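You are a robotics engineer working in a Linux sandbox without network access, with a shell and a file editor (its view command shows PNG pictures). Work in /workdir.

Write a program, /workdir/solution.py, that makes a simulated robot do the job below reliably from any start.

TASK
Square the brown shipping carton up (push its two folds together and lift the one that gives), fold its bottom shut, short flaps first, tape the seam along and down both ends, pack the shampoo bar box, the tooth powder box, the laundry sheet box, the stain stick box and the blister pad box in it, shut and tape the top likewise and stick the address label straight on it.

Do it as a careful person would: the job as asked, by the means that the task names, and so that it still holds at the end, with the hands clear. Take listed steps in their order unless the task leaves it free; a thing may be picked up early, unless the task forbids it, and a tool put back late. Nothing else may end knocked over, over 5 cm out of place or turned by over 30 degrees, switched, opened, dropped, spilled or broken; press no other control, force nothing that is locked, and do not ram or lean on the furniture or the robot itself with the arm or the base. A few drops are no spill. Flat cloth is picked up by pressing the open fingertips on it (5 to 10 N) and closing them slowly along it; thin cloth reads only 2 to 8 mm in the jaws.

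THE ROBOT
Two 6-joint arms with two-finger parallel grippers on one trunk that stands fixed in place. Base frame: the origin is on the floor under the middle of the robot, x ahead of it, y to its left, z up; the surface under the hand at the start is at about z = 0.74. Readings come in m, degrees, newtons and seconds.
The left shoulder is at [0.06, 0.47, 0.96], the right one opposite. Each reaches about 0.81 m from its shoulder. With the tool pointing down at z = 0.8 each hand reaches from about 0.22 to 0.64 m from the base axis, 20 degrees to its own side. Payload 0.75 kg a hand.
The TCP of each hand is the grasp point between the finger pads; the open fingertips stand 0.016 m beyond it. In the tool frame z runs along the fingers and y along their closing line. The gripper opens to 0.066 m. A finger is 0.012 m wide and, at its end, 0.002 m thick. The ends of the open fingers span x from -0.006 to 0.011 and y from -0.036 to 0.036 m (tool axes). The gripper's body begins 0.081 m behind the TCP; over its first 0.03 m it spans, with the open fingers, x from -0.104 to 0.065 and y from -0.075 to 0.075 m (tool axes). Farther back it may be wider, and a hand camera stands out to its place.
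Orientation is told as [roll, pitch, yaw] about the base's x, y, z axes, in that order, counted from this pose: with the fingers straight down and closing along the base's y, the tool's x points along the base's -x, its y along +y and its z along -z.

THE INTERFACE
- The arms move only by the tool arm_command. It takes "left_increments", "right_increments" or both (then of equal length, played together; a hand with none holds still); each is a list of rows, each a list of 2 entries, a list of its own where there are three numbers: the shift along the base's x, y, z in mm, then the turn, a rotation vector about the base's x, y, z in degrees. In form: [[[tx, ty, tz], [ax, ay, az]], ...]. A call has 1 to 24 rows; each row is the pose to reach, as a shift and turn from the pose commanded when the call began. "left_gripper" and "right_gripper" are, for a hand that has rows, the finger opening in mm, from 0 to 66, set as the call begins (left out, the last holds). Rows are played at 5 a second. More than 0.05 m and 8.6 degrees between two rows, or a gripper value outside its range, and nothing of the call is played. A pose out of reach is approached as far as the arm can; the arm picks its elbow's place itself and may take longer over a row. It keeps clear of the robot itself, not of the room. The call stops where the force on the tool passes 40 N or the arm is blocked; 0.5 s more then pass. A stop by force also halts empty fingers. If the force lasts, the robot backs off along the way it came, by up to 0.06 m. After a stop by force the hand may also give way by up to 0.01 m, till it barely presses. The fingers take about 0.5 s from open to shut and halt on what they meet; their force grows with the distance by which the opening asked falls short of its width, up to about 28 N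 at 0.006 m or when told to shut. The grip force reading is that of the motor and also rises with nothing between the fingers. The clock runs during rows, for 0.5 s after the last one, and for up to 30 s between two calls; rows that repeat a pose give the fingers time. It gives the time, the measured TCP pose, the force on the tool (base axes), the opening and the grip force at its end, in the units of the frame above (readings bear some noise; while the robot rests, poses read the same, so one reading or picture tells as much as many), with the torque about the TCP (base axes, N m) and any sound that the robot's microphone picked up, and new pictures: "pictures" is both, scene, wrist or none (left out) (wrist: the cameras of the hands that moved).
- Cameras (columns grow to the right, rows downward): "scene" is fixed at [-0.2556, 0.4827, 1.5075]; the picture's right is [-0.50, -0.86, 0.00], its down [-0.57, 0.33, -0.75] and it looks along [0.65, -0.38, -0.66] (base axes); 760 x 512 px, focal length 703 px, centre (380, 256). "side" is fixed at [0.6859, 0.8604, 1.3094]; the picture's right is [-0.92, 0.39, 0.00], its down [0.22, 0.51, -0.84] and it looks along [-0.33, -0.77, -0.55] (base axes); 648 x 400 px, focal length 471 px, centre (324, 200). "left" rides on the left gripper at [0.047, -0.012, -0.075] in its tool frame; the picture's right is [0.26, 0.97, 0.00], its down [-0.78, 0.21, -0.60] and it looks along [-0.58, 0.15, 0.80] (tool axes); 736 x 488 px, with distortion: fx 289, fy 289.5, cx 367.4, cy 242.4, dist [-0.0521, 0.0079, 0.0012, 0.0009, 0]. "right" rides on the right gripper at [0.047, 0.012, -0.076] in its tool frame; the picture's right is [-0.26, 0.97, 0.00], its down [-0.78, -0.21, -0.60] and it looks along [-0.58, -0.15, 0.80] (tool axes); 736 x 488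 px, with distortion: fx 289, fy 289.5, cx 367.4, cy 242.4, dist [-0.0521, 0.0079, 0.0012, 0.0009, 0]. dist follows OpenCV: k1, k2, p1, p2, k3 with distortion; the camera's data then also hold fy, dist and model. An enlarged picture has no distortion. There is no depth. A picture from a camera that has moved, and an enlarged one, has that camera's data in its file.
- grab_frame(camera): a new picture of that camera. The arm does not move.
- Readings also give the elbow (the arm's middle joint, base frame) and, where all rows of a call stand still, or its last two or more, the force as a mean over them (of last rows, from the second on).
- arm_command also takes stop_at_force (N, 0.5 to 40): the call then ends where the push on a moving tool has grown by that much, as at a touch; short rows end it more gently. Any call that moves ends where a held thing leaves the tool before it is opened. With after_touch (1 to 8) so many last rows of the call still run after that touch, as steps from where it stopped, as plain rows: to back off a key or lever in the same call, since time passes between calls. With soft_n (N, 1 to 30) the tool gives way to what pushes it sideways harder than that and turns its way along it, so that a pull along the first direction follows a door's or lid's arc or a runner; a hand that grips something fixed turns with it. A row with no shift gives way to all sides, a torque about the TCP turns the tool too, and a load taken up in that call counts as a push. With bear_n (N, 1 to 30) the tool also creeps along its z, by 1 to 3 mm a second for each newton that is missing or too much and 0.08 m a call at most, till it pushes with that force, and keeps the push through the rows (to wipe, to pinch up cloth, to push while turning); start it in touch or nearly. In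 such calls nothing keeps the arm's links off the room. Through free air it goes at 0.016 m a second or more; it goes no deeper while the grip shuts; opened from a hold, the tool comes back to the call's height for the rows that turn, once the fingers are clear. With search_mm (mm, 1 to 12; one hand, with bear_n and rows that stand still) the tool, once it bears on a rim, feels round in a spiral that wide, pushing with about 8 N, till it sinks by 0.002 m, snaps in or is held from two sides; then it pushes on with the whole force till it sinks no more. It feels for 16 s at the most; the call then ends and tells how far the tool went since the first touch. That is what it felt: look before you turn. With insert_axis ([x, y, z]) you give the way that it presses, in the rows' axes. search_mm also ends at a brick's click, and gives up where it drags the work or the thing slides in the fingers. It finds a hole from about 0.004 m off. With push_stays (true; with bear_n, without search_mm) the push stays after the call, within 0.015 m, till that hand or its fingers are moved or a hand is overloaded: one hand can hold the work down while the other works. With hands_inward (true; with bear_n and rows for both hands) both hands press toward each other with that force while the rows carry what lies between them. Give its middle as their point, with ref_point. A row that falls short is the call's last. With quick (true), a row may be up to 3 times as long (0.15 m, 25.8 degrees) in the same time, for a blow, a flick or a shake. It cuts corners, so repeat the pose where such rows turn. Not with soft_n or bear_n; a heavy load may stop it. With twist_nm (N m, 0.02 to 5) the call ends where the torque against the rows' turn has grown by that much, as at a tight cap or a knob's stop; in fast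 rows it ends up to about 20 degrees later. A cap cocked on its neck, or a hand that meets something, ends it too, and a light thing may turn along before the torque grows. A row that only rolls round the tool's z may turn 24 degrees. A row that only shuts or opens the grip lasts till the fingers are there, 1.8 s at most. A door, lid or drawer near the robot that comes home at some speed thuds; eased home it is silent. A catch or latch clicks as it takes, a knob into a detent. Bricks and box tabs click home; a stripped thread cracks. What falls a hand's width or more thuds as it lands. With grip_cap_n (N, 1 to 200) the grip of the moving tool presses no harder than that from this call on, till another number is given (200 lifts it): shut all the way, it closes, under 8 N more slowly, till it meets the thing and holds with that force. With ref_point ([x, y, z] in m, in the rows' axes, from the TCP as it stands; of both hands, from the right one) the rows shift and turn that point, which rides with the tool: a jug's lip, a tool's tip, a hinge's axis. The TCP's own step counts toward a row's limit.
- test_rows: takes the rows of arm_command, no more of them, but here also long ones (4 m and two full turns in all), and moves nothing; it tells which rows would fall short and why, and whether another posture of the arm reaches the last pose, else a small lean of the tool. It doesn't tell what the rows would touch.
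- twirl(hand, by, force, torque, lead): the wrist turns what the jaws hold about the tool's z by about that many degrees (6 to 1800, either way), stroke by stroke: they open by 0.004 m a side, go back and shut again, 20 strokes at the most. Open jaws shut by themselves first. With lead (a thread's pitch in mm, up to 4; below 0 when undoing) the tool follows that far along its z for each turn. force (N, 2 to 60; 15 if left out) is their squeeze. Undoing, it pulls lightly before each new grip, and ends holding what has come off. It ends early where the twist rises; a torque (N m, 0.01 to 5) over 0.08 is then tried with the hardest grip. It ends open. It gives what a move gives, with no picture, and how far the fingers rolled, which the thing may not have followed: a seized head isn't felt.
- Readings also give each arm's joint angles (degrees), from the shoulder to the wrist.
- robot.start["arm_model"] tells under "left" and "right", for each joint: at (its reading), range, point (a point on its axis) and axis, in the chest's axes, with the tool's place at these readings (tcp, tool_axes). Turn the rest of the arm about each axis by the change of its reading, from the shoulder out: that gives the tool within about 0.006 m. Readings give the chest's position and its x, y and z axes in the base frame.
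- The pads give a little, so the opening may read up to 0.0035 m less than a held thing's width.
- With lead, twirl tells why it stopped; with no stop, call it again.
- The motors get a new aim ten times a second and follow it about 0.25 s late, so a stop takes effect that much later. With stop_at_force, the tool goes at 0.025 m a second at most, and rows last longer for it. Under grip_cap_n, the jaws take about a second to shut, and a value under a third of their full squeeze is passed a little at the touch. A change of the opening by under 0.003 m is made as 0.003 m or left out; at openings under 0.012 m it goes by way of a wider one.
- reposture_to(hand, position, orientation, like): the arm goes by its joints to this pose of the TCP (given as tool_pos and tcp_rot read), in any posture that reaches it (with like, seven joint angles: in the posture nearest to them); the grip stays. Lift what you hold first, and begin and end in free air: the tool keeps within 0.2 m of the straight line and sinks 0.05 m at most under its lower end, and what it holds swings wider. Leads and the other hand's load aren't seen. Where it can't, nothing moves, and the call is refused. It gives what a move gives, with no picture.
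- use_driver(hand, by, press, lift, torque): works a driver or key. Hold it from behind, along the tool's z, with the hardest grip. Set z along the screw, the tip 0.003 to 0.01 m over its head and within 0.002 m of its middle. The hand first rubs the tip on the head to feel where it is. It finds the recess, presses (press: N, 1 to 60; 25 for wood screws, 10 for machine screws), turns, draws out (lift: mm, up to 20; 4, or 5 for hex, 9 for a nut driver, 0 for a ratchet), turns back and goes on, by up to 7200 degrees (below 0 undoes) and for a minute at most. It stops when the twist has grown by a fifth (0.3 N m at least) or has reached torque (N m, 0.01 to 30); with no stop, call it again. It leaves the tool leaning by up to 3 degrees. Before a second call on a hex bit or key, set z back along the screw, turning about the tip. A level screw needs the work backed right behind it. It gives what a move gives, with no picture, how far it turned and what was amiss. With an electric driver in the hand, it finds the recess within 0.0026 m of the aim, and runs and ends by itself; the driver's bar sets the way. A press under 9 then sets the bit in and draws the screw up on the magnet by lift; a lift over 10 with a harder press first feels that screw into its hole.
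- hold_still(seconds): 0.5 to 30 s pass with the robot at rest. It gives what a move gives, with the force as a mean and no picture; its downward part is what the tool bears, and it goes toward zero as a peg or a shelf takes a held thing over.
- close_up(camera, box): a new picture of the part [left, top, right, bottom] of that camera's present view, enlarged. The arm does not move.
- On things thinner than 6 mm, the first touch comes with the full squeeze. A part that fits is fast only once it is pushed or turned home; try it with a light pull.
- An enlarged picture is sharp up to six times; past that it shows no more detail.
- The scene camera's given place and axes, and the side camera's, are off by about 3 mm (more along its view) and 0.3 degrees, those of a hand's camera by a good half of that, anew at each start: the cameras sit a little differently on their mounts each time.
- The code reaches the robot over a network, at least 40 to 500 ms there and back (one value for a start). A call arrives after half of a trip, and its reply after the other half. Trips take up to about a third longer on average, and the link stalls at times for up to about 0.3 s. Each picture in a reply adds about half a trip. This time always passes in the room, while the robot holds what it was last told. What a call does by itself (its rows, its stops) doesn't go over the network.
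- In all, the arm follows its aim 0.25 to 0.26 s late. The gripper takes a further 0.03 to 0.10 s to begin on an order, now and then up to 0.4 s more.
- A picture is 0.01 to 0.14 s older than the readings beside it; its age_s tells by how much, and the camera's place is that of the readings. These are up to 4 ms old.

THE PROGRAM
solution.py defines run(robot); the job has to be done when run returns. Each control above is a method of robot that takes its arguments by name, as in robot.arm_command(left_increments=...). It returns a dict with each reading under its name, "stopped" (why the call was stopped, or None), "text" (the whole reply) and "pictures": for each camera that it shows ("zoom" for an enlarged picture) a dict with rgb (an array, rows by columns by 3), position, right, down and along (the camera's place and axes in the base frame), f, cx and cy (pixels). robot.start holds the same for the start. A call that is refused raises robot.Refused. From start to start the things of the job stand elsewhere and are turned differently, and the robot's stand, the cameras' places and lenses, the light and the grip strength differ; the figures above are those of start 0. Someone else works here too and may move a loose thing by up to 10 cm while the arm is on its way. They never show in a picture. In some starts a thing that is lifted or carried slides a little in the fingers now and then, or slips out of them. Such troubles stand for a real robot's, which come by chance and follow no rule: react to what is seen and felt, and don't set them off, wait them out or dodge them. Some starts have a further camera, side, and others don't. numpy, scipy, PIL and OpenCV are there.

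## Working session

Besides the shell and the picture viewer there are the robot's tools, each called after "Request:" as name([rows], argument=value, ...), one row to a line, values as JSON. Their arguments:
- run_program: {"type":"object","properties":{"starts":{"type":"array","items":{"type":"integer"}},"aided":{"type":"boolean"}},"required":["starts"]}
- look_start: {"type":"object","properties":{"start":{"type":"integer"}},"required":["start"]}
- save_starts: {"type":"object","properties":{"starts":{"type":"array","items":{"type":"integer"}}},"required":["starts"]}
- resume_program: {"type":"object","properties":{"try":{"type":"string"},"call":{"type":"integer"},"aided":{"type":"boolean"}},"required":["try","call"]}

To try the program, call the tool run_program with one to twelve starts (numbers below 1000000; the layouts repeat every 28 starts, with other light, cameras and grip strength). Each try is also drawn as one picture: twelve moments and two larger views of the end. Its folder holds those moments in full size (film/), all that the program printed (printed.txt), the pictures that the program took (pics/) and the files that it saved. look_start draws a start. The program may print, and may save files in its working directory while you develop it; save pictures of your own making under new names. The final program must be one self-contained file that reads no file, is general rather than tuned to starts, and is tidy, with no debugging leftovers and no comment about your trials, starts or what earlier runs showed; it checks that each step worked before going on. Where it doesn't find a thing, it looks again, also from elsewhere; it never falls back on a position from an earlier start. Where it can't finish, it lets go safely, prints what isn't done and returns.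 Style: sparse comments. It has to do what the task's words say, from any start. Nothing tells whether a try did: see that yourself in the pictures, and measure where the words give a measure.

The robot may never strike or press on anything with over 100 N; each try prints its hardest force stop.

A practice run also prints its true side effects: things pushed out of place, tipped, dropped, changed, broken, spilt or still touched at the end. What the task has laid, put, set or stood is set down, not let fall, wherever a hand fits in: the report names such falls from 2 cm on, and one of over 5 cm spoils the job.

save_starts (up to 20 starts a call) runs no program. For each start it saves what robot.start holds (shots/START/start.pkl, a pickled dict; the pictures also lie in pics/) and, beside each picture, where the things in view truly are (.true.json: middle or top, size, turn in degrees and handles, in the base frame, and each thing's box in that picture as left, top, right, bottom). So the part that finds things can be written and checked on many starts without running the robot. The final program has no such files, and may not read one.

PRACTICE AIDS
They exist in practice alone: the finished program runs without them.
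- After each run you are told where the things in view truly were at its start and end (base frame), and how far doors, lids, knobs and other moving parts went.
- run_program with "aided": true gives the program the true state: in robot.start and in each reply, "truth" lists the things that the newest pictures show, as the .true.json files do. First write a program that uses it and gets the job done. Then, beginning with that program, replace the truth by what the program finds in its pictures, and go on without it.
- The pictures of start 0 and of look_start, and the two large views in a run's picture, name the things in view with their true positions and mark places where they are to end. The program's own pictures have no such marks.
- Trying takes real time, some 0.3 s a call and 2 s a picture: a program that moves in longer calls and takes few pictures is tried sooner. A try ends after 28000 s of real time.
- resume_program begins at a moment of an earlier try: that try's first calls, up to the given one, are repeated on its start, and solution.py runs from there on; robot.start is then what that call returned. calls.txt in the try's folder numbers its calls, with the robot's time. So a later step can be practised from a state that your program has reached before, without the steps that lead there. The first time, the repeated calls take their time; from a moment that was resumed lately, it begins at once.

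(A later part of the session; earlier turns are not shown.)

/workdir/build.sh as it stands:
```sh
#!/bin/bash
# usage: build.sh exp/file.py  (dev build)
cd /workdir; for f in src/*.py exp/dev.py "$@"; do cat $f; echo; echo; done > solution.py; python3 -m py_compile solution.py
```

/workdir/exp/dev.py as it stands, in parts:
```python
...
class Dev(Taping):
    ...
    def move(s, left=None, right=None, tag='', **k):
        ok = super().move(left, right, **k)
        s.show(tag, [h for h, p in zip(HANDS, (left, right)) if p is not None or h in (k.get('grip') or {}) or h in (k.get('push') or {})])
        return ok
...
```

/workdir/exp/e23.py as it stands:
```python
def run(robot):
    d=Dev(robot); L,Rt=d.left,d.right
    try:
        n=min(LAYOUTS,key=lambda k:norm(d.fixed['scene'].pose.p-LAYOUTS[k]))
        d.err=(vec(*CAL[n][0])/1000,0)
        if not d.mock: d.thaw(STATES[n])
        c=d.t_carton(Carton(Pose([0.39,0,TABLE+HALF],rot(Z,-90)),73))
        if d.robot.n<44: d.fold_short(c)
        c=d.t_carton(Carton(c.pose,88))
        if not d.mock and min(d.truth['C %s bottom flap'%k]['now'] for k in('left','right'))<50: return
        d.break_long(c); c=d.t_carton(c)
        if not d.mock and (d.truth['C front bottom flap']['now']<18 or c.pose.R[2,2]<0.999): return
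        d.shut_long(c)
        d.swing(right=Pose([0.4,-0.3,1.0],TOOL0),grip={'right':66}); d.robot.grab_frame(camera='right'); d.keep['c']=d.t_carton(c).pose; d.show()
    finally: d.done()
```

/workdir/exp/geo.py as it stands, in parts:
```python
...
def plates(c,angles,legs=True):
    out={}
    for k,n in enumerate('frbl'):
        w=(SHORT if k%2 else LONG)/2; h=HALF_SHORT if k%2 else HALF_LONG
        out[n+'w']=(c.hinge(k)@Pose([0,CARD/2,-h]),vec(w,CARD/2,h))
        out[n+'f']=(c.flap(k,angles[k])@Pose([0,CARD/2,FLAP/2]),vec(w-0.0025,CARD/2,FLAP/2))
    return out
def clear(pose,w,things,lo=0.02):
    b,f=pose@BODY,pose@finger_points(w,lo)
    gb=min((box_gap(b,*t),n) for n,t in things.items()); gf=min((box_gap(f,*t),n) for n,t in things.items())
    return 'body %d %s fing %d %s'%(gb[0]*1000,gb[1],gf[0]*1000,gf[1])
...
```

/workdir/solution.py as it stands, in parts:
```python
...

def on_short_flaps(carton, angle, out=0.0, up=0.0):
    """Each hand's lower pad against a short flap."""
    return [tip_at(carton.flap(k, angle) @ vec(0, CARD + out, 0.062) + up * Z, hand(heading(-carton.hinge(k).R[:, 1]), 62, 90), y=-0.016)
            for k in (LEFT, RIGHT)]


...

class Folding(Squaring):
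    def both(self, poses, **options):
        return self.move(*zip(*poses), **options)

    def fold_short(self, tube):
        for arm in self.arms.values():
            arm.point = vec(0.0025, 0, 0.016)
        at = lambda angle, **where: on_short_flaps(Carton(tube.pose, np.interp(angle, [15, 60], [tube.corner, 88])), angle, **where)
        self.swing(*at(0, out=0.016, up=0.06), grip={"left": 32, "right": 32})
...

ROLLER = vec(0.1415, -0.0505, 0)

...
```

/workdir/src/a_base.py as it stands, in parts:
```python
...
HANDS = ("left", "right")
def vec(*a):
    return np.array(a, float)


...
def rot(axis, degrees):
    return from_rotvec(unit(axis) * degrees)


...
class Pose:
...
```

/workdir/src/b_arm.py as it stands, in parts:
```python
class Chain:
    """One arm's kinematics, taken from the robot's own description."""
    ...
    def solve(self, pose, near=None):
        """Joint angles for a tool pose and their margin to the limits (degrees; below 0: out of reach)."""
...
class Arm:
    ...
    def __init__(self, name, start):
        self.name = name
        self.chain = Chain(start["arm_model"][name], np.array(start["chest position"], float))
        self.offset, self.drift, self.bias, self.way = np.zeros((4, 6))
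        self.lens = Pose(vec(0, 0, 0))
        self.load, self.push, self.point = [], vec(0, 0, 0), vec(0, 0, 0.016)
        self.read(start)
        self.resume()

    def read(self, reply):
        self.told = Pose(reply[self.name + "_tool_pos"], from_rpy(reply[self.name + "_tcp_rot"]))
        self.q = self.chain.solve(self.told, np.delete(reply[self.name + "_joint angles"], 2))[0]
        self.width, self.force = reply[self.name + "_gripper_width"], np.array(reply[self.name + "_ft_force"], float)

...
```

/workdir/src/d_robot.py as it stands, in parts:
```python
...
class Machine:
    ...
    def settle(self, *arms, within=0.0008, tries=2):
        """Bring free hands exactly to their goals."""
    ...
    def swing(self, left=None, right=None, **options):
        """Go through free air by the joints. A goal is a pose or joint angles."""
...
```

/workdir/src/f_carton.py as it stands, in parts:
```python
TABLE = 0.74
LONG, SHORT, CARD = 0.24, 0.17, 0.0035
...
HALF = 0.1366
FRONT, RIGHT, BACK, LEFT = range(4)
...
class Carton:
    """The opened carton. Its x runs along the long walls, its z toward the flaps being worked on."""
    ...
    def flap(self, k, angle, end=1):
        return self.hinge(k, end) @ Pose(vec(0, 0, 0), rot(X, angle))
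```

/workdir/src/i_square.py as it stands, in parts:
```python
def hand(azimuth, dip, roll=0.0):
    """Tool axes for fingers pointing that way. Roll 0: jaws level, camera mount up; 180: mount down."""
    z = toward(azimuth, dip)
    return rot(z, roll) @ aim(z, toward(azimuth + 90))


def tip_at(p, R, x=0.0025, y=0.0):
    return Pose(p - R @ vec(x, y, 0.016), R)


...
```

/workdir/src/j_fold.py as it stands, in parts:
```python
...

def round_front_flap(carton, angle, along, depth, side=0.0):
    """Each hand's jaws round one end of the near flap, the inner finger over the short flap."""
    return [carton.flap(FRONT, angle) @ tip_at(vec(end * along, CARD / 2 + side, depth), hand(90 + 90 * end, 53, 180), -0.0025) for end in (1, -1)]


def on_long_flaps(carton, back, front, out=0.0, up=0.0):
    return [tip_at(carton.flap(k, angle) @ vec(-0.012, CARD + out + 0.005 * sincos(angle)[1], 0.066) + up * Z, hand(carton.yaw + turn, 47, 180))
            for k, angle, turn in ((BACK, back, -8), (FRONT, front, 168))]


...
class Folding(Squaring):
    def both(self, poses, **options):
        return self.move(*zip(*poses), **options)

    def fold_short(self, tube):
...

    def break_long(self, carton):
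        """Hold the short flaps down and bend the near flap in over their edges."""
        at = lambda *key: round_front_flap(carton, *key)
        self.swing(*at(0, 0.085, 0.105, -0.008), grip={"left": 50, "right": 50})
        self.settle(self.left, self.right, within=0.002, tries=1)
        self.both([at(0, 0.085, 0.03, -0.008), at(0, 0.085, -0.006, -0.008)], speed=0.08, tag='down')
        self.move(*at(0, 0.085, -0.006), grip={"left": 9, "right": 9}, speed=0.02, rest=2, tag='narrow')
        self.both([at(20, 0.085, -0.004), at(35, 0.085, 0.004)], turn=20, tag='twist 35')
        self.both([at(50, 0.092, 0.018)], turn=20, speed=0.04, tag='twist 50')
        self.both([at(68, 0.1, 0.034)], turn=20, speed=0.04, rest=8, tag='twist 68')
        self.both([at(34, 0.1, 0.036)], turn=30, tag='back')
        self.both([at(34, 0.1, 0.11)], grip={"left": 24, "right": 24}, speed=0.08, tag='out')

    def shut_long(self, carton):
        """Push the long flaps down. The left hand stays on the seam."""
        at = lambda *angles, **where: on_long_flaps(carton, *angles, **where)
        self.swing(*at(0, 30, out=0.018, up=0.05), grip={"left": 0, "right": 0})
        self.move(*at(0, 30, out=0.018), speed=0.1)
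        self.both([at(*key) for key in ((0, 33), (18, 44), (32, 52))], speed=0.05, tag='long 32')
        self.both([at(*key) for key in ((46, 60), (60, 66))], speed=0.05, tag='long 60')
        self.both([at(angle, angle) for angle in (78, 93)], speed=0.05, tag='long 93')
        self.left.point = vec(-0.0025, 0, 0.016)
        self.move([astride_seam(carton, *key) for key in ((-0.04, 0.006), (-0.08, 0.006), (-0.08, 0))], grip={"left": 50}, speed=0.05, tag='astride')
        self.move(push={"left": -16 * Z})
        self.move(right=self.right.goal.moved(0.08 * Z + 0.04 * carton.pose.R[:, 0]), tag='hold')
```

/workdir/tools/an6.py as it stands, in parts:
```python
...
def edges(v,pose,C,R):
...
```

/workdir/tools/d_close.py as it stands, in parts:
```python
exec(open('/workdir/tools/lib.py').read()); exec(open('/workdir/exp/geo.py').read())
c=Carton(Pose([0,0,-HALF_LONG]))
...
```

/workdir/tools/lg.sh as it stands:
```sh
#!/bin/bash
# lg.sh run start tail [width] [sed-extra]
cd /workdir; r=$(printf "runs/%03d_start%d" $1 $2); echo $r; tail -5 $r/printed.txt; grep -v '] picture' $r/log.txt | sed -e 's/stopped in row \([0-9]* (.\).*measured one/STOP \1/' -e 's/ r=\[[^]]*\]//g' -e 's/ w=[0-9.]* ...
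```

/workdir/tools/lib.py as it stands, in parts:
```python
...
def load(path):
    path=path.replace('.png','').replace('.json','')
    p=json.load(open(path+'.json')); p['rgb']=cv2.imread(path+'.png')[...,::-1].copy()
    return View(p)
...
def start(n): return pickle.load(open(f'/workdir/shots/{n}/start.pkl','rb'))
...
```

```bash
cd /workdir && grep -o 'stopped in row[^|]*' runs/041_start9/log.txt | cut -c1-160; cat > tools/d_fork2.py <<'E'
exec(open('/workdir/tools/lib.py').read())
exec(open('/workdir/exp/geo.py').read())
st=start(9)
ch=[Chain(st['arm_model'][h],np.array([0,0,.96])) for h in HANDS]
def fork(c,angle,lag,along,depth,dip,roll,side=0):
    return [c.flap(k,angle)@tip_at(vec(-along,CARD/2+side,depth),rot(X,lag)@hand(0,dip,roll),-0.0025 if roll else 0.0075) for k in (BACK,FRONT)]
for cx,cy,yaw in((0.39,0,-90),):
  c=Carton(Pose([cx,cy,TABLE+HALF],rot(Z,yaw)))
  for roll in(180,0):
    for dip in(28,35,42):
      print('carton',cx,cy,'dip',dip,'roll',roll); q=[None,None]
      for key in((0,0,.085,.105),(0,0,.085,-.006),(24,15,.085,.004),(36,15,.092,.018),(50,12,.096,.03),(62,5,.1,.045)):
        P=fork(c,*key,dip,roll); out=''
        for i in(0,1):
            q[i],m=ch[i].solve(P[i],q[i]); out+=' %s m%d'%(np.round(q[i]).astype(int).tolist(),m)
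        a=[key[0],90,key[0],90]; T=plates(c,a); T.pop('bf')
        print(key,out.replace(', ',' '),clear(P[0],0.009,T))
E
python3 tools/d_fork2.py
```

```text
stopped in row 4 (right hand): the held thing left the tool; the commanded pose is now the measured one 
stopped in row 4 (left hand): the force on the tool passed its limit at 40 N (the readings are from after the stop); the commanded pose is now the measured one 
stopped in row 10 (left hand): the arm was blocked; the commanded pose is now the measured one 
carton 0.39 0 dip 28 roll 180
(0, 0, 0.085, 0.105)  [25 23 82 66 61 88] m47 [39 -4 119 74 46 81] m59 body 114 lw fing 109 bw
(0, 0, 0.085, -0.006)  [25 31 91 76 55 68] m38 [39 10 128 97 44 50] m50 body 62 lw fing -1 lf
(24, 15, 0.085, 0.004)  [29 24 108 106 41 8] m46 [32 19 116 84 66 92] m50 body 37 lw fing -1 lf
(36, 15, 0.092, 0.018)  [30 21 114 119 42 -14] m49 [29 22 112 82 73 103] m48 body 31 ff fing 6 lf
(50, 12, 0.096, 0.03)  [31 20 119 131 45 -34] m43 [27 26 107 82 80 112] m43 body 32 ff fing 10 lf
(62, 5, 0.1, 0.045)  [33 18 124 137 49 -44] m37 [25 29 103 82 83 118] m40 body 40 ff fing 12 lf
carton 0.39 0 dip 35 roll 180
(0, 0, 0.085, 0.105)  [27 23 78 56 62 97] m47 [41 -4 114 61 45 95] m63 body 126 ff fing 111 bw
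(0, 0, 0.085, -0.006)  [27 30 88 66 53 78] m39 [41 8 125 84 39 64] m53 body 64 lw fing 1 lf
(24, 15, 0.085, 0.004)  [32 21 108 103 31 13] m49 [33 20 111 74 67 100] m50 body 33 lw fing 1 lf
(36, 15, 0.092, 0.018)  [33 18 115 124 32 -16] m50 [30 23 106 74 76 110] m46 body 17 ff fing 8 lf
(50, 12, 0.096, 0.03)  [35 17 121 142 37 -41] m33 [28 28 101 75 83 118] m41 body 21 ff fing 11 lf
(62, 5, 0.1, 0.045)  [37 15 126 149 42 -52] m25 [26 32 96 76 87 122] m38 body 32 ff fing 13 lf
carton 0.39 0 dip 42 roll 180
(0, 0, 0.085, 0.105)  [29 24 72 46 65 105] m46 [43 -3 109 47 48 108] m66 body 129 ff fing 113 bw
(0, 0, 0.085, -0.006)  [29 30 84 55 53 89] m40 [43 7 121 68 36 81] m57 body 67 lw fing 3 lf
(24, 15, 0.085, 0.004)  [35 19 108 97 22 22] m51 [34 21 105 66 69 108] m49 body 30 lf fing 3 lf
(36, 15, 0.092, 0.018)  [37 16 115 131 22 -20] m43 [31 25 100 67 79 116] m44 body 4 ff fing 11 lf
(50, 12, 0.096, 0.03)  [39 15 122 156 30 -51] m18 [29 31 94 69 87 123] m38 body 13 ff fing 12 lf
(62, 5, 0.1, 0.045)  [41 14 127 165 36 -62] m10 [27 35 89 70 92 127] m34 body 25 ff fing 6 ff
carton 0.39 0 dip 28 roll 0
(0, 0, 0.085, 0.105)  [25 23 82 66 61 -91] m47 [39 -4 118 74 46 -97] m60 body 124 ff fing 109 bw
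(0, 0, 0.085, -0.006)  [25 31 91 76 55 -111] m38 [39 9 127 97 44 -129] m45 body 62 lw fing -1 lf
(24, 15, 0.085, 0.004)  [30 23 108 106 40 -171] m3 [32 19 115 83 66 -87] m50 body 30 ff fing -1 lf
(36, 15, 0.092, 0.018)  [31 20 114 119 41 -194] m-18 [29 22 111 82 73 -76] m47 body 16 ff fing 6 lf
(50, 12, 0.096, 0.03)  [32 19 120 132 45 -215] m-39 [27 26 106 82 80 -67] m43 body 30 ff fing 10 lf
(62, 5, 0.1, 0.045)  [33 17 124 138 48 -225] m-49 [26 30 102 82 83 -62] m40 body 41 ff fing 12 lf
carton 0.39 0 dip 35 roll 0
(0, 0, 0.085, 0.105)  [27 23 77 55 62 -82] m46 [41 -4 113 60 46 -84] m64 body 126 ff fing 111 bw
(0, 0, 0.085, -0.006)  [27 30 87 65 53 -101] m39 [41 7 124 83 38 -115] m54 body 64 lw fing 1 lf
(24, 15, 0.085, 0.004)  [33 20 108 103 31 -166] m8 [33 20 109 74 67 -79] m50 body 30 ff fing 1 lf
(36, 15, 0.092, 0.018)  [34 17 115 124 31 -196] m-20 [30 24 105 74 76 -70] m46 body 6 ff fing 8 lf
(50, 12, 0.096, 0.03)  [36 16 121 142 37 -221] m-46 [28 29 100 75 83 -61] m41 body 21 ff fing 11 lf
(62, 5, 0.1, 0.045)  [38 15 126 150 41 -232] m-57 [26 32 95 76 87 -57] m37 body 33 ff fing 13 lf
carton 0.39 0 dip 42 roll 0
(0, 0, 0.085, 0.105)  [29 24 71 46 65 -74] m45 [43 -3 108 47 48 -71] m69 body 129 ff fing 113 bw
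(0, 0, 0.085, -0.006)  [29 30 84 54 53 -90] m40 [43 7 120 67 36 -97] m57 body 67 lw fing 3 lf
(24, 15, 0.085, 0.004)  [36 19 108 96 21 -157] m17 [34 21 104 65 69 -71] m49 body 30 lf fing 3 lf
(36, 15, 0.092, 0.018)  [38 16 115 132 21 -201] m-25 [31 26 98 67 79 -64] m44 body 2 ff fing 11 lf
(50, 12, 0.096, 0.03)  [40 15 122 157 30 -232] m-57 [29 31 93 69 88 -57] m38 body 14 ff fing 12 lf
(62, 5, 0.1, 0.045)  [42 13 127 166 35 -243] m-68 [27 35 88 70 92 -52] m33 body 23 lw fing 6 ff
```

```bash
cd /workdir && python3 - <<'E'
s=open('src/j_fold.py').read()
a=s.index('def round_front_flap'); b=s.index('def on_long_flaps')
s=s[:a]+'''def round_long_flaps(carton, angle, lead, along, depth, side=0.0):
    """Each hand's jaws round one end of a long flap, the inner finger over the short flap."""
    return [carton.flap(k, angle) @ tip_at(vec(-along, CARD / 2 + side, depth), rot(X, lead) @ hand(0, 35, 180), -0.0025) for k in (BACK, FRONT)]


'''+s[b:]
a=s.index('    def break_long'); b=s.index('    def shut_long')
s=s[:a]+'''    def break_long(self, carton):
        """Hold the short flaps down and bend the long flaps in over their edges."""
        at = lambda *key: round_long_flaps(carton, *key)
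        self.swing(*at(0, 0, 0.085, 0.105, -0.008), grip={"left": 50, "right": 50})
        self.settle(self.left, self.right, within=0.002, tries=1)
        self.both([at(0, 0, 0.085, 0.03, -0.008), at(0, 0, 0.085, -0.006, -0.008)], speed=0.08, tag='down')
        self.move(*at(0, 0, 0.085, -0.006), grip={"left": 9, "right": 9}, speed=0.02, rest=2, tag='narrow')
        self.both([at(5, 15, 0.085, -0.005, 0.001), at(24, 16, 0.085, 0.002, 0.002)], turn=20, tag='twist 24')
        self.both([at(36, 16, 0.092, 0.018, 0.002)], turn=20, speed=0.04, tag='twist 36')
        self.both([at(48, 4, 0.096, 0.03)], turn=20, speed=0.04, grip={"left": 0, "right": 0}, rest=2, tag='pinch')
        self.both([at(72, 4, 0.096, 0.03)], turn=20, rest=8, tag='twist 72')
        self.both([at(40, 0, 0.096, 0.03)], turn=30, tag='back')
        self.move(grip={"left": 24, "right": 24}, rest=2, tag='open')
        self.both([at(40, 0, 0.13, 0.06), at(40, 0, 0.15, 0.1)], speed=0.08, tag='out')

'''+s[b:]
s=s.replace('at(0, 30, out=0.018, up=0.05)','at(35, 35, out=0.018, up=0.05)').replace('at(0, 30, out=0.018)','at(35, 35, out=0.018)').replace('((0, 33), (18, 44), (32, 52))','((35, 35), (45, 45))').replace('((46, 60), (60, 66))','((60, 60),)')
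open('src/j_fold.py','w').write(s)
s=open('exp/e23.py').read().replace("<18","<25"); open('exp/e23.py','w').write(s)
s=open('src/j_fold.py').read()
s=s.replace('''        return self.move(*zip(*poses), **options)
''','''        for _ in range(3):
            if self.move(*zip(*poses), **options) or "left the tool" not in self.stopped:
                break
            poses = poses[-1:]
        return not self.stopped
''')
open('src/j_fold.py','w').write(s)
E
./build.sh exp/state.py exp/e23.py && python3 tools/mock.py 9
```

```text
start 9 calls 28 t 64
```

Request:
resume_program(try="040_start9", call=45, aided=true)

```text
start 9: the program ran to its end; ended at 113 s after 20 calls; force stops 1, the hardest at 48 N; side effects: none; picture: runs/042_start9/film.png
truly, at the start (base frame, m): brown shipping carton middle [0.447, 0.091, 0.742], turned -94.0 degrees; shampoo bar box middle [0.374, 0.376, 0.757], turned -178.0 degrees; brown shipping carton inside top [0.402, 0.095, 0.828], turned -94.0 degrees; tooth powder box middle [0.51, 0.356, 0.758], turned -23.0 degrees; laundry sheet box middle [0.598, 0.466, 0.755], turned 5.0 degrees; stain stick box middle [0.545, 0.561, 0.756], turned -170.0 degrees; blister pad box middle [0.732, 0.308, 0.753], turned -6.0 degrees; address label middle [0.538, -0.456, 0.815], turned -97.0 degrees; brown shipping carton back bottom flap middle [0.34, -0.071, 0.752], turned to 0.0 degrees (shut 90.0, open 0.0); brown shipping carton right bottom flap middle [0.341, -0.106, 0.745], turned to -0.0 degrees (shut 90.0, open 0.0); brown shipping carton front bottom flap middle [0.353, 0.098, 0.742], turned to 0.0 degrees (shut 90.0, open 0.0); brown shipping carton back wall middle [0.434, -0.078, 0.752],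 turned to 178.0 degrees (shut 90.0, open 0.0); brown shipping carton left bottom flap middle [0.36, 0.133, 0.749], turned to 0.0 degrees (shut 90.0, open 0.0); brown shipping carton left wall middle [0.449, 0.126, 0.749], turned to 2.0 degrees (shut 90.0, open 0.0); brown shipping carton back top flap middle [0.527, -0.085, 0.752], turned to 0.0 degrees (shut 90.0, open 0.0); brown shipping carton front top flap middle [0.54, 0.084, 0.742], turned to 0.0 degrees (shut 90.0, open 0.0)
truly, at the end (base frame, m): brown shipping carton middle [0.309, -0.013, 0.876], turned -82.0 degrees; shampoo bar box middle [0.374, 0.376, 0.757], turned -178.0 degrees; brown shipping carton inside top [0.395, -0.001, 0.921], turned -82.0 degrees; tooth powder box middle [0.51, 0.356, 0.758], turned -23.0 degrees; laundry sheet box middle [0.598, 0.466, 0.755], turned 5.0 degrees; stain stick box middle [0.545, 0.561, 0.756], turned -170.0 degrees; blister pad box middle [0.732, 0.308, 0.753], turned -6.0 degrees; address label middle [0.538, -0.456, 0.815], turned -97.0 degrees; brown shipping carton right bottom flap middle [0.406, -0.08, 0.929], turned to 82.3 degrees (shut 90.0, open 0.0); brown shipping carton left bottom flap middle [0.384, 0.077, 0.929], turned to 82.3 degrees (shut 90.0, open 0.0); brown shipping carton right wall middle [0.412, -0.122, 0.876], turned to 89.9 degrees (shut 90.0, open 0.0); brown shipping carton left wall middle [0.378, 0.119, 0.876], turned to 89.9 degrees (shut 90.0, open 0.0); brown shipping carton front bottom flap middle [0.322, -0.011, 0.968], turned to 18.5 degrees (shut 90.0, open 0.0); brown shipping carton back bottom flap middle [0.467, 0.009, 0.968], turned to 18.5 degrees (shut 90.0, open 0.0); brown shipping carton back wall middle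 [0.481, 0.011, 0.876], turned to 90.1 degrees (shut 90.0, open 0.0); brown shipping carton right top flap middle [0.412, -0.122, 0.787], turned to -0.0 degrees (shut 90.0, open 0.0)
truly, parts that move: brown shipping carton back bottom flap turns from 90 (shut) to 0 (open) degrees: 0 at the start, -1.5 to 39.8 on the way, 18.5 at the end; brown shipping carton right bottom flap turns from 90 (shut) to 0 (open) degrees: -0 at the start, -0 to 91.6 on the way, 82.3 at the end; brown shipping carton front bottom flap turns from 90 (shut) to 0 (open) degrees: 0 at the start, -1.4 to 43.3 on the way, 18.5 at the end; brown shipping carton back wall turns from 90 (shut) to 0 (open) degrees: 178 at the start, 90.1 to 178 on the way, 90.1 at the end; brown shipping carton left bottom flap turns from 90 (shut) to 0 (open) degrees: 0 at the start, 0 to 89.1 on the way, 82.3 at the end; brown shipping carton left wall turns from 90 (shut) to 0 (open) degrees: 2 at the start, 2 to 89.9 on the way, 89.9 at the end; brown shipping carton back top flap turns from 90 (shut) to 0 (open) degrees: 0 at the start, 0 to 0 on the way, 0 at the end; brown shipping carton front top flap turns from 90 (shut) to 0 (open) degrees: 0 at the start, 0 to 0 on the way, 0 at the end
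```

```bash
cd /workdir && tools/lg.sh 42 9 24 230
```

```text
runs/042_start9
carton [393.5, 0.3, 875.9] yaw -90.9 z [-0. 0. 1.] th 87.5 parts 10 res 1.1 bbf=-1.5 fbf=-1.4 lbf=55.8 lw=87.5 rbf=56.8 C=[307, 5, 876]/-91/90
carton [393.5, 0.3, 875.9] yaw -90.9 z [-0. 0. 1.] th 87.5 parts 10 res 1.1 bbf=-1.5 fbf=-1.4 lbf=55.8 lw=87.5 rbf=56.8 C=[307, 5, 876]/-91/90
[53] t=91.5 | l [469 90 1042] d=[-0.8 0.2 -0.8] F=[2 0 3] | r [309 -94 1043] d=[-0.4 0.2 -0.1] F=[6 5 0] # bbf=-1.5 fbf=-1.4 lbf=55.8 lw=87.5 rbf=56.8 C=[307 5 876]/-91/90
[54] down t=93.8 | l [472 89 938] d=[1.6 -0.7 5.8] F=[2 -1 5] | r [312 -92 936] d=[1.9 1.5 3.4] F=[0 0 5] # bbf=-1.5 fbf=-1.4 lbf=88.0 lw=87.8 rbf=91.6 C=[308 5 876]/-91/90
[55] narrow t=95.5 | l [480 89 936] d=[1.8 -0.5 4.3] F=[-7 4 3] | r [304 -92 936] d=[2.4 2.0 4.0] F=[6 5 0] # bbf=-0.7 fbf=-0.8 lbf=87.1 lw=87.7 rbf=88.4 C=[309 5 876]/-90/90
[56] twist 24 t=98.9 | l [472 92 941] d=[0.3 2.3 2.5] F=[3 0 4] | r [313 -96 941] d=[5.0 -2.0 1.9] F=[-4 -4 5] # bbf=20.3 fbf=22.6 lbf=88.3 lw=87.7 rbf=88.3 C=[309 1 876]/-88/90
[57] twist 36 t=101.2 STOP 4 (r | l [457 96 946] d=[-0.0 -0.0 -0.0] F=[0 0 0] | r [326 -104 950] d=[-0.0 -0.0 -0.0] F=[0 -1 0] # bbf=32.7 fbf=30.9 lbf=88.5 lw=87.7 rbf=88.5 C=[308 -9 881]/-83/91
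[58] twist 36 t=102.3 | l [457 96 947] d=[-3.1 -0.9 -3.9] F=[4 -3 -4] | r [327 -105 950] d=[7.4 -4.0 -0.7] F=[-1 -3 1] # bbf=31.7 fbf=32.2 lbf=88.5 lw=87.7 rbf=88.5 C=[309 -11 881]/-82/90
[59] pinch t=104.0 | l [448 102 950] d=[1.3 1.5 -5.4] F=[8 -4 -5] | r [328 -104 952] d=[-4.7 1.6 -3.1] F=[-7 -2 2] # bbf=34.8 fbf=35.3 lbf=88.6 lw=87.8 rbf=88.5 C=[306 -10 885]/-80/90
[60] twist 72 t=106.0 STOP 7 (l | l [442 106 949] d=[-0.0 -0.0 -0.0] F=[-5 5 5] | r [352 -109 950] d=[-0.0 -0.0 -0.0] F=[8 3 1] # bbf=39.8 fbf=43.3 lbf=89.1 lw=87.7 rbf=88.7 C=[316 -18 877]/-75/90
[61] back t=108.5 | l [450 98 957] d=[-1.1 -3.1 -3.1] F=[-6 2 0] | r [320 -104 956] d=[-8.8 1.0 -4.0] F=[5 3 -4] # bbf=29.9 fbf=31.7 lbf=85.5 lw=89.9 rbf=85.2 C=[303 -7 879]/-86/88
[62] open t=110.0 | l [454 99 958] d=[2.7 -1.3 -1.3] F=[-3 1 1] | r [318 -104 956] d=[-10.4 0.7 -4.1] F=[0 0 -3] # bbf=18.7 fbf=18.7 lbf=82.3 lw=89.9 rbf=82.3 C=[303 -5 876]/-85/90
[63] out t=112.0 | l [409 155 1012] d=[1.5 -0.2 -1.6] F=[7 -4 -3] | r [364 -158 1010] d=[-8.3 1.7 -2.9] F=[-1 0 -4] # bbf=18.5 fbf=18.5 lbf=82.3 lw=89.9 rbf=82.3 C=[309 -13 876]/-82/90
carton [394.9, -1.3, 875.7] yaw -82.0 z [-0. 0. 1.] th 89.9 parts 10 res 1.9 bbf=18.5 fbf=18.5 lbf=82.3 lw=89.9 rbf=82.3 C=[309, -13, 876]/-82/90
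```

```bash
cd /workdir && grep -E '^\[(5[4-9]|6[0-2])\]' runs/042_start9/log.txt | sed -e 's/ rt=[0-9]*//' -e 's/stopped in row \([0-9]* (.\).*measured one/STOP \1/' -e 's/ C=.*//' | cut -c1-330; python3 - <<'E'
import pickle
r=pickle.load(open('/workdir/runs/042_start9/rec.pkl','rb'))
for n,k,x in r:
    if n=='arm_command': print(x['t'],x['left_ft_torque'],x['right_ft_torque'],x['left_grip_force'],x['right_grip_force'],x['left_gripper_width'],x['right_gripper_width'],x.get('heard'))
E
ls runs/042_start9/film
```

```text
[54] down t=93.8  | l [472 89 938] d=[1.6 -0.7 5.8] r=[-0.7 0.3 0.5] F=[2 -1 5] w=49.9 q=[28 31 87 63 54 78] | r [312 -92 936] d=[1.9 1.5 3.4] r=[0.8 -0.5 0.5] F=[0 0 5] w=49.6 q=[39 9 123 90 38 65] # bbf=-1.5 fbf=-1.4 lbf=88.0 lw=87.8 rbf=91.6
[55] narrow t=95.5  | l [480 89 936] d=[1.8 -0.5 4.3] r=[-0.6 -0.0 0.2] F=[-7 4 3] w=10.0 q=[28 32 85 63 55 78] | r [304 -92 936] d=[2.4 2.0 4.0] r=[0.9 -0.4 -0.2] F=[6 5 0] w=9.5 q=[40 8 124 92 37 64] # bbf=-0.7 fbf=-0.8 lbf=87.1 lw=87.7 rbf=88.4
[56] twist 24 t=98.9  | l [472 92 941] d=[0.3 2.3 2.5] r=[-1.0 2.2 1.4] F=[3 0 4] w=13.0 q=[33 23 106 100 32 14] | r [313 -96 941] d=[5.0 -2.0 1.9] r=[1.6 -3.5 1.0] F=[-4 -4 5] w=9.9 q=[32 20 111 81 65 98] # bbf=20.3 fbf=22.6 lbf=88.3 lw=87.7 rbf=88.3
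[57] twist 36 t=101.2 STOP 4 (r | l [457 96 946] d=[-0.0 -0.0 -0.0] r=[0.0 0.0 0.0] F=[0 0 0] w=9.2 q=[34 20 113 118 33 -13] | r [326 -104 950] d=[-0.0 -0.0 -0.0] r=[0.0 0.0 0.0] F=[0 -1 0] w=9.5 q=[28 23 106 81 74 108] # bbf=32.7 fbf=30.9 lbf=88.5 lw=87.7 rbf=88.5
[58] twist 36 t=102.3  | l [457 96 947] d=[-3.1 -0.9 -3.9] r=[-0.2 1.4 -0.2] F=[4 -3 -4] w=10.2 q=[34 20 113 120 33 -16] | r [327 -105 950] d=[7.4 -4.0 -0.7] r=[0.1 -1.0 -0.9] F=[-1 -3 1] w=9.5 q=[28 23 106 80 74 111] # bbf=31.7 fbf=32.2 lbf=88.5 lw=87.7 rbf=88.5
[59] pinch t=104.0  | l [448 102 950] d=[1.3 1.5 -5.4] r=[-0.2 1.5 0.8] F=[8 -4 -5] w=6.9 q=[35 18 116 123 33 -18] | r [328 -104 952] d=[-4.7 1.6 -3.1] r=[0.0 -0.7 1.1] F=[-7 -2 2] w=6.5 q=[28 24 104 79 76 112] # bbf=34.8 fbf=35.3 lbf=88.6 lw=87.8 rbf=88.5
[60] twist 72 t=106.0 STOP 7 (l | l [442 106 949] d=[-0.0 -0.0 -0.0] r=[0.0 0.0 0.0] F=[-5 5 5] w=14.4 q=[37 20 122 147 46 -53] | r [352 -109 950] d=[-0.0 -0.0 -0.0] r=[0.0 0.0 0.0] F=[8 3 1] w=9.3 q=[25 32 97 81 85 119] # bbf=39.8 fbf=43.3 lbf=89.1 lw=87.7 rbf=88.7
[61] back t=108.5  | l [450 98 957] d=[-1.1 -3.1 -3.1] r=[0.1 0.9 0.2] F=[-6 2 0] w=4.3 q=[34 18 110 99 31 14] | r [320 -104 956] d=[-8.8 1.0 -4.0] r=[-1.4 -0.2 0.6] F=[5 3 -4] w=4.6 q=[30 18 108 76 68 106] # bbf=29.9 fbf=31.7 lbf=85.5 lw=89.9 rbf=85.2
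[62] open t=110.0  | l [454 99 958] d=[2.7 -1.3 -1.3] r=[0.4 -0.5 0.1] F=[-3 1 1] w=24.4 q=[33 18 110 99 31 12] | r [318 -104 956] d=[-10.4 0.7 -4.1] r=[-1.7 0.8 0.4] F=[0 0 -3] w=23.7 q=[30 18 108 76 68 107] # bbf=18.7 fbf=18.7 lbf=82.3 lw=89.9 rbf=82.3
88.1 [0.05, -0.16, 0.05] [-0.12, 0.06, 0.15] 0.0 0.1 0.0499 0.0496 None
91.5 [0.12, 0.05, -0.17] [-0.08, 0.02, 0.19] 0.1 0.0 0.0499 0.0496 None
93.8 [0.0, 0.19, -0.17] [0.09, -0.04, 0.21] 0.1 0.2 0.0499 0.0496 None
95.5 [-0.04, -0.05, 0.16] [-0.06, -0.11, 0.01] 0.2 0.2 0.01 0.0095 None
98.9 [1.79, 1.38, -0.24] [-1.52, -1.26, -0.42] 1.3 5.9 0.013 0.0099 None
101.2 [0.05, 0.32, -0.13] [-0.23, -0.31, -0.18] 7.2 6.5 0.0092 0.0095 None
102.3 [0.1, 0.35, -0.23] [0.14, -0.46, -0.57] 6.9 6.0 0.0102 0.0095 None
104.0 [0.06, 0.26, -0.03] [-0.05, -0.41, -0.16] 13.7 16.1 0.0069 0.0065 None
106.0 [1.44, 1.25, -0.44] [0.07, -0.23, -0.18] 16.8 8.5 0.0144 0.0093 None
108.5 [-0.15, 0.22, 0.11] [0.21, -0.12, 0.04] 21.4 20.6 0.0043 0.0046 None
110.0 [0.12, -0.05, 0.16] [0.01, -0.05, -0.21] 0.1 0.1 0.0244 0.0237 None
112.0 [0.03, -0.02, 0.21] [0.04, -0.04, -0.17] 0.0 0.0 0.0244 0.0237 None
00_79s.png
01_81s.png
02_82s.png
03_82s.png
04_88s.png
05_94s.png
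06_94s.png
07_99s.png
08_106s.png
09_112s.png
10_112s.png
11_113s.png
```

View /workdir/runs/042_start9/film.png

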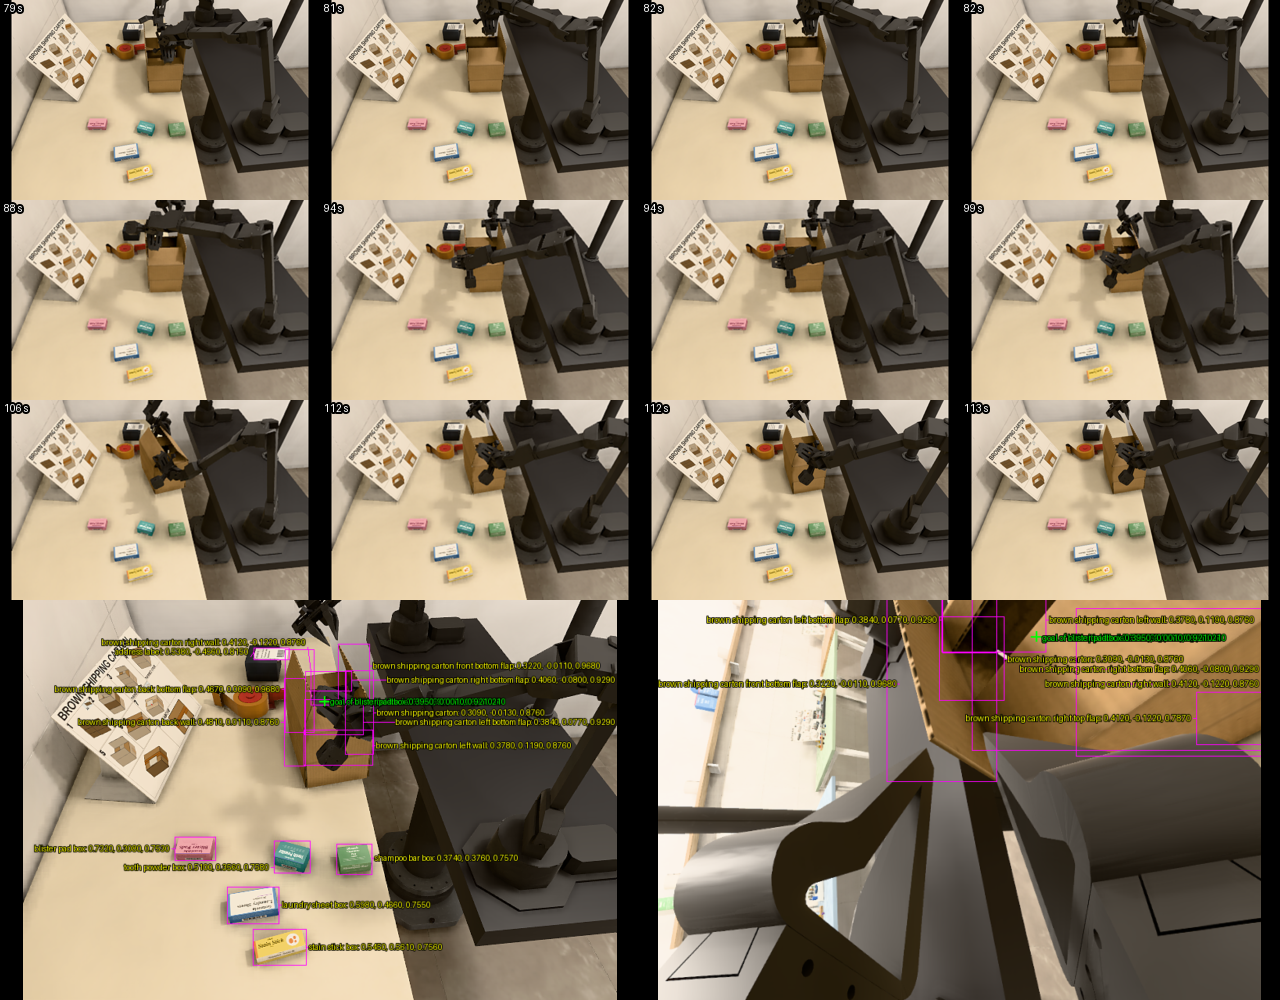

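```bash
cd /workdir && python3 - <<'E'
s=open('runs/039_start9/solution.py').read()
a=s.index('def on_short_flaps') if 'def on_short_flaps' in s else s.index('class Folding')-900
print(s[a:s.index('ROLLER =')][:3000])
E
tools/lg.sh 39 9 14 230
```

```text
def on_short_flaps(carton, angle, across=-0.047, out=0.0, up=0.0):
    """Both hands astride opposite corners: one finger on the short flap, the other outside the long flap."""
    return [tip_at(carton.flap(short, angle) @ vec(across, CARD + 0.002 + out, 0.045) + up * Z, hand(carton.yaw + turn, 45, -40), y=0.033)
            for short, _, turn in ENDS]


def on_long_flaps(carton, angle, radius, along, roll, jaws):
    return [tip_at(carton.flap(long, angle) @ vec(along, CARD + 0.003, radius), hand(carton.yaw + turn, 45, roll), y=-jaws / 2)
            for _, long, turn in ENDS]


def astride_seam(carton, along, up=0.0):
    return tip_at(carton.pose @ vec(along, 0, HALF_LONG + CARD + up), hand(carton.yaw, 48), 0.0075)


class Folding(Squaring):
    def both(self, poses, **options):
        return self.move(*zip(*poses), **options)

    def fold_short(self, tube):
        for arm in self.arms.values():
            arm.point = vec(0.0025, 0, 0.016)
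        squared = lambda angle: Carton(tube.pose, np.interp(angle, [5, 45], [tube.corner, 88]))
        at = lambda angle, **where: behind_short_flaps(squared(angle), angle, np.interp(angle, [20, 70], [-0.004, 0]), **where)
        self.swing(*at(0, out=0.016, up=0.06), grip={"left": 32, "right": 32})
        self.move(*at(0, out=0.016), speed=0.08)
        self.settle(self.left, self.right, within=0.002, tries=1)
        self.both([at(0), at(12)], speed=0.04, tag='short 12')
        self.both([at(20), at(30)], speed=0.04, tag='short 30')
        if not self.mock and self.theta < 55: return
        self.both([at(45), at(60)], speed=0.05, tag='short 60')
        self.both([at(angle) for angle in (80, 100, 120, 135)], speed=0.06, rest=8, tag='short 135')
        self.both([at(110), at(70), at(70, up=0.07)], speed=0.1, tag='off')

    def fold_long(self, carton):
        """Hold the short flaps down and fold the long ones over them. The left hand stays on the seam."""
        self.move(*on_short_flaps(carton, 66, up=0.08), grip={"left": 66, "right": 66})
        self.settle(self.left, self.right, within=0.002, tries=1)
        self.both([on_short_flaps(carton, angle) for angle in (66, 80, 97)], speed=0.06, tag='short 97')
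        self.both([on_long_flaps(carton, *key, 0.066) for key in ((8, 0.026, 0.048, -45), (20, 0.033, 0.047, -55))], speed=0.03, turn=20, tag='long 20')
        self.both([on_long_flaps(carton, *key, 0.066) for key in ((30, 0.037, 0.046, -58), (42, 0.046, 0.045, -55))], speed=0.03, turn=20, tag='long 42')
        self.both([on_long_flaps(carton, 42, *key, 0.044) for key in ((0.06, 0.047, -48), (0.07, 0.05, -25), (0.07, 0.052, 0), (0.07, 0.055, 35))],
                  grip={"left": 44, "right": 44}, speed=0.05, tag='out')
        self.both([on_long_flaps(carton, *key, 0.044) for key in ((60, 0.067, 0.06, 38), (75, 0.065, 0.065, 30), (90, 0.063, 0.07, 15))], speed=0.05, tag='long 90')
        self.left.point = vec(0.0075, 0, 0.016)
        self.move(astride_seam(carton, -0.078), speed=0.04
runs/039_start9
[45] short 30 t=76.6 | l [384 93 1004] d=[7.6 8.3 2.2] F=[-5 10 2] | r [408 -104 1003] d=[10.9 -11.2 1.8] F=[-6 -10 0] # bbf=-2.7 fbf=-1.7 lbf=18.0 lw=77.9 rbf=22.3 C=[312 13 876]/-89/90
[46] short 60 t=78.3 | l [387 64 984] d=[6.4 5.8 4.3] F=[-6 10 2] | r [404 -77 984] d=[11.8 -10.6 4.0] F=[-4 -8 3] # bbf=-2.4 fbf=-2.1 lbf=51.1 lw=85.5 rbf=53.0 C=[311 4 876]/-91/90
[47] short 135 t=82.1 | l [382 56 930] d=[0.3 -8.9 28.0] F=[4 -6 15] | r [396 -65 927] d=[4.8 7.1 24.8] F=[5 7 13] # bbf=0.8 fbf=-0.8 lbf=108.7 lw=87.8 rbf=111.4 C=[305 3 876]/-91/90
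[48] off t=84.4 | l [381 54 1043] d=[-0.3 0.9 3.1] F=[0 0 -4] | r [394 -62 1040] d=[2.1 -2.0 0.4] F=[2 2 -3] # bbf=0.8 lbf=60.1 lw=87.8 rbf=61.4 C=[307 3 876]/-92/90
carton [393.3, -2.8, 875.8] yaw -91.6 z [-0. 0. 1.] th 87.8 parts 10 res 1.2 bbf=0.8 lbf=60.1 lw=87.8 rbf=61.4 C=[307, 3, 876]/-92/90
[51] t=89.3 | l [320 74 1055] d=[0.2 -0.9 1.1] F=[7 -6 1] | r [459 -86 1056] d=[-0.8 -0.4 1.5] F=[-7 -4 -2] # bbf=0.8 lbf=60.1 lw=87.8 rbf=61.4 C=[307 3 876]/-92/90
[52] short 97 t=92.0 | l [320 68 955] d=[1.1 -0.5 4.3] F=[2 0 6] | r [462 -79 959] d=[2.3 -0.7 8.6] F=[0 -3 9] # bbf=0.9 ftf=0.6 lbf=93.3 lw=87.8 rbf=88.6 C=[309 3 876]/-92/90
[53] long 20 t=93.9 | l [329 73 957] d=[-4.1 -2.7 4.3] F=[-4 2 -2] | r [449 -88 958] d=[3.1 -1.3 4.4] F=[10 5 0] # bbf=7.8 fbf=7.7 lbf=94.4 lw=89.7 rbf=94.6 C=[306 11 876]/-99/90
[54] long 42 t=95.5 | l [341 68 958] d=[-12.8 -5.4 -0.5] F=[-12 9 2] | r [444 -99 959] d=[18.4 -14.7 -0.1] F=[13 1 -3] # bbf=9.0 fbf=10.3 ftf=-1.7 lbf=94.4 lw=92.1 rbf=94.4 C=[312 10 876]/-106/90
[55] out t=97.4 STOP 4 (r | l [346 60 978] d=[-0.0 -0.0 -0.0] F=[1 0 0] | r [451 -110 982] d=[-0.0 -0.0 -0.0] F=[2 -1 0] # bbf=3.8 fbf=3.3 ftf=-0.8 lbf=72.2 lw=90.8 rbf=73.3 C=[321 4 887]/-108/89
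[56] long 90 t=101.6 | l [385 68 968] d=[-5.1 -5.4 18.3] F=[-8 10 25] | r [428 -108 968] d=[39.7 -24.0 17.2] F=[11 -10 19] # bbf=5.5 fbf=-0.9 ftf=-2.3 lbf=64.2 lw=89.9 rbf=65.6 C=[350 43 876]/-132/90
[57] astride t=102.9 | l [385 71 966] d=[-6.7 -6.4 18.5] F=[-14 14 22] # bbf=5.8 fbf=-5.3 ftf=-2.7 lbf=67.8 lw=90.0 rbf=65.6 C=[350 42 876]/-132/90
[58] hold t=104.8 | l [386 71 962] d=[-6.2 -7.2 15.2] F=[-3 1 23] | r [399 -133 1002] d=[11.8 -8.6 -9.0] F=[8 2 -9] # bbf=-8.6 fbf=-4.6 ftf=-33.9 lbf=71.9 lw=86.3 rbf=61.3 C=[356 35 870]/-138/79
carton [410.6, -32.0, 885.7] yaw -137.4 z [-0.12 0.14 0.98] th 86.3 parts 10 res 1.5 bbf=-6.0 fbf=-4.7 ftf=-34.2 lbf=72.1 lw=86.3 rbf=61.3 C=[357, 34, 870]/-137/79
```

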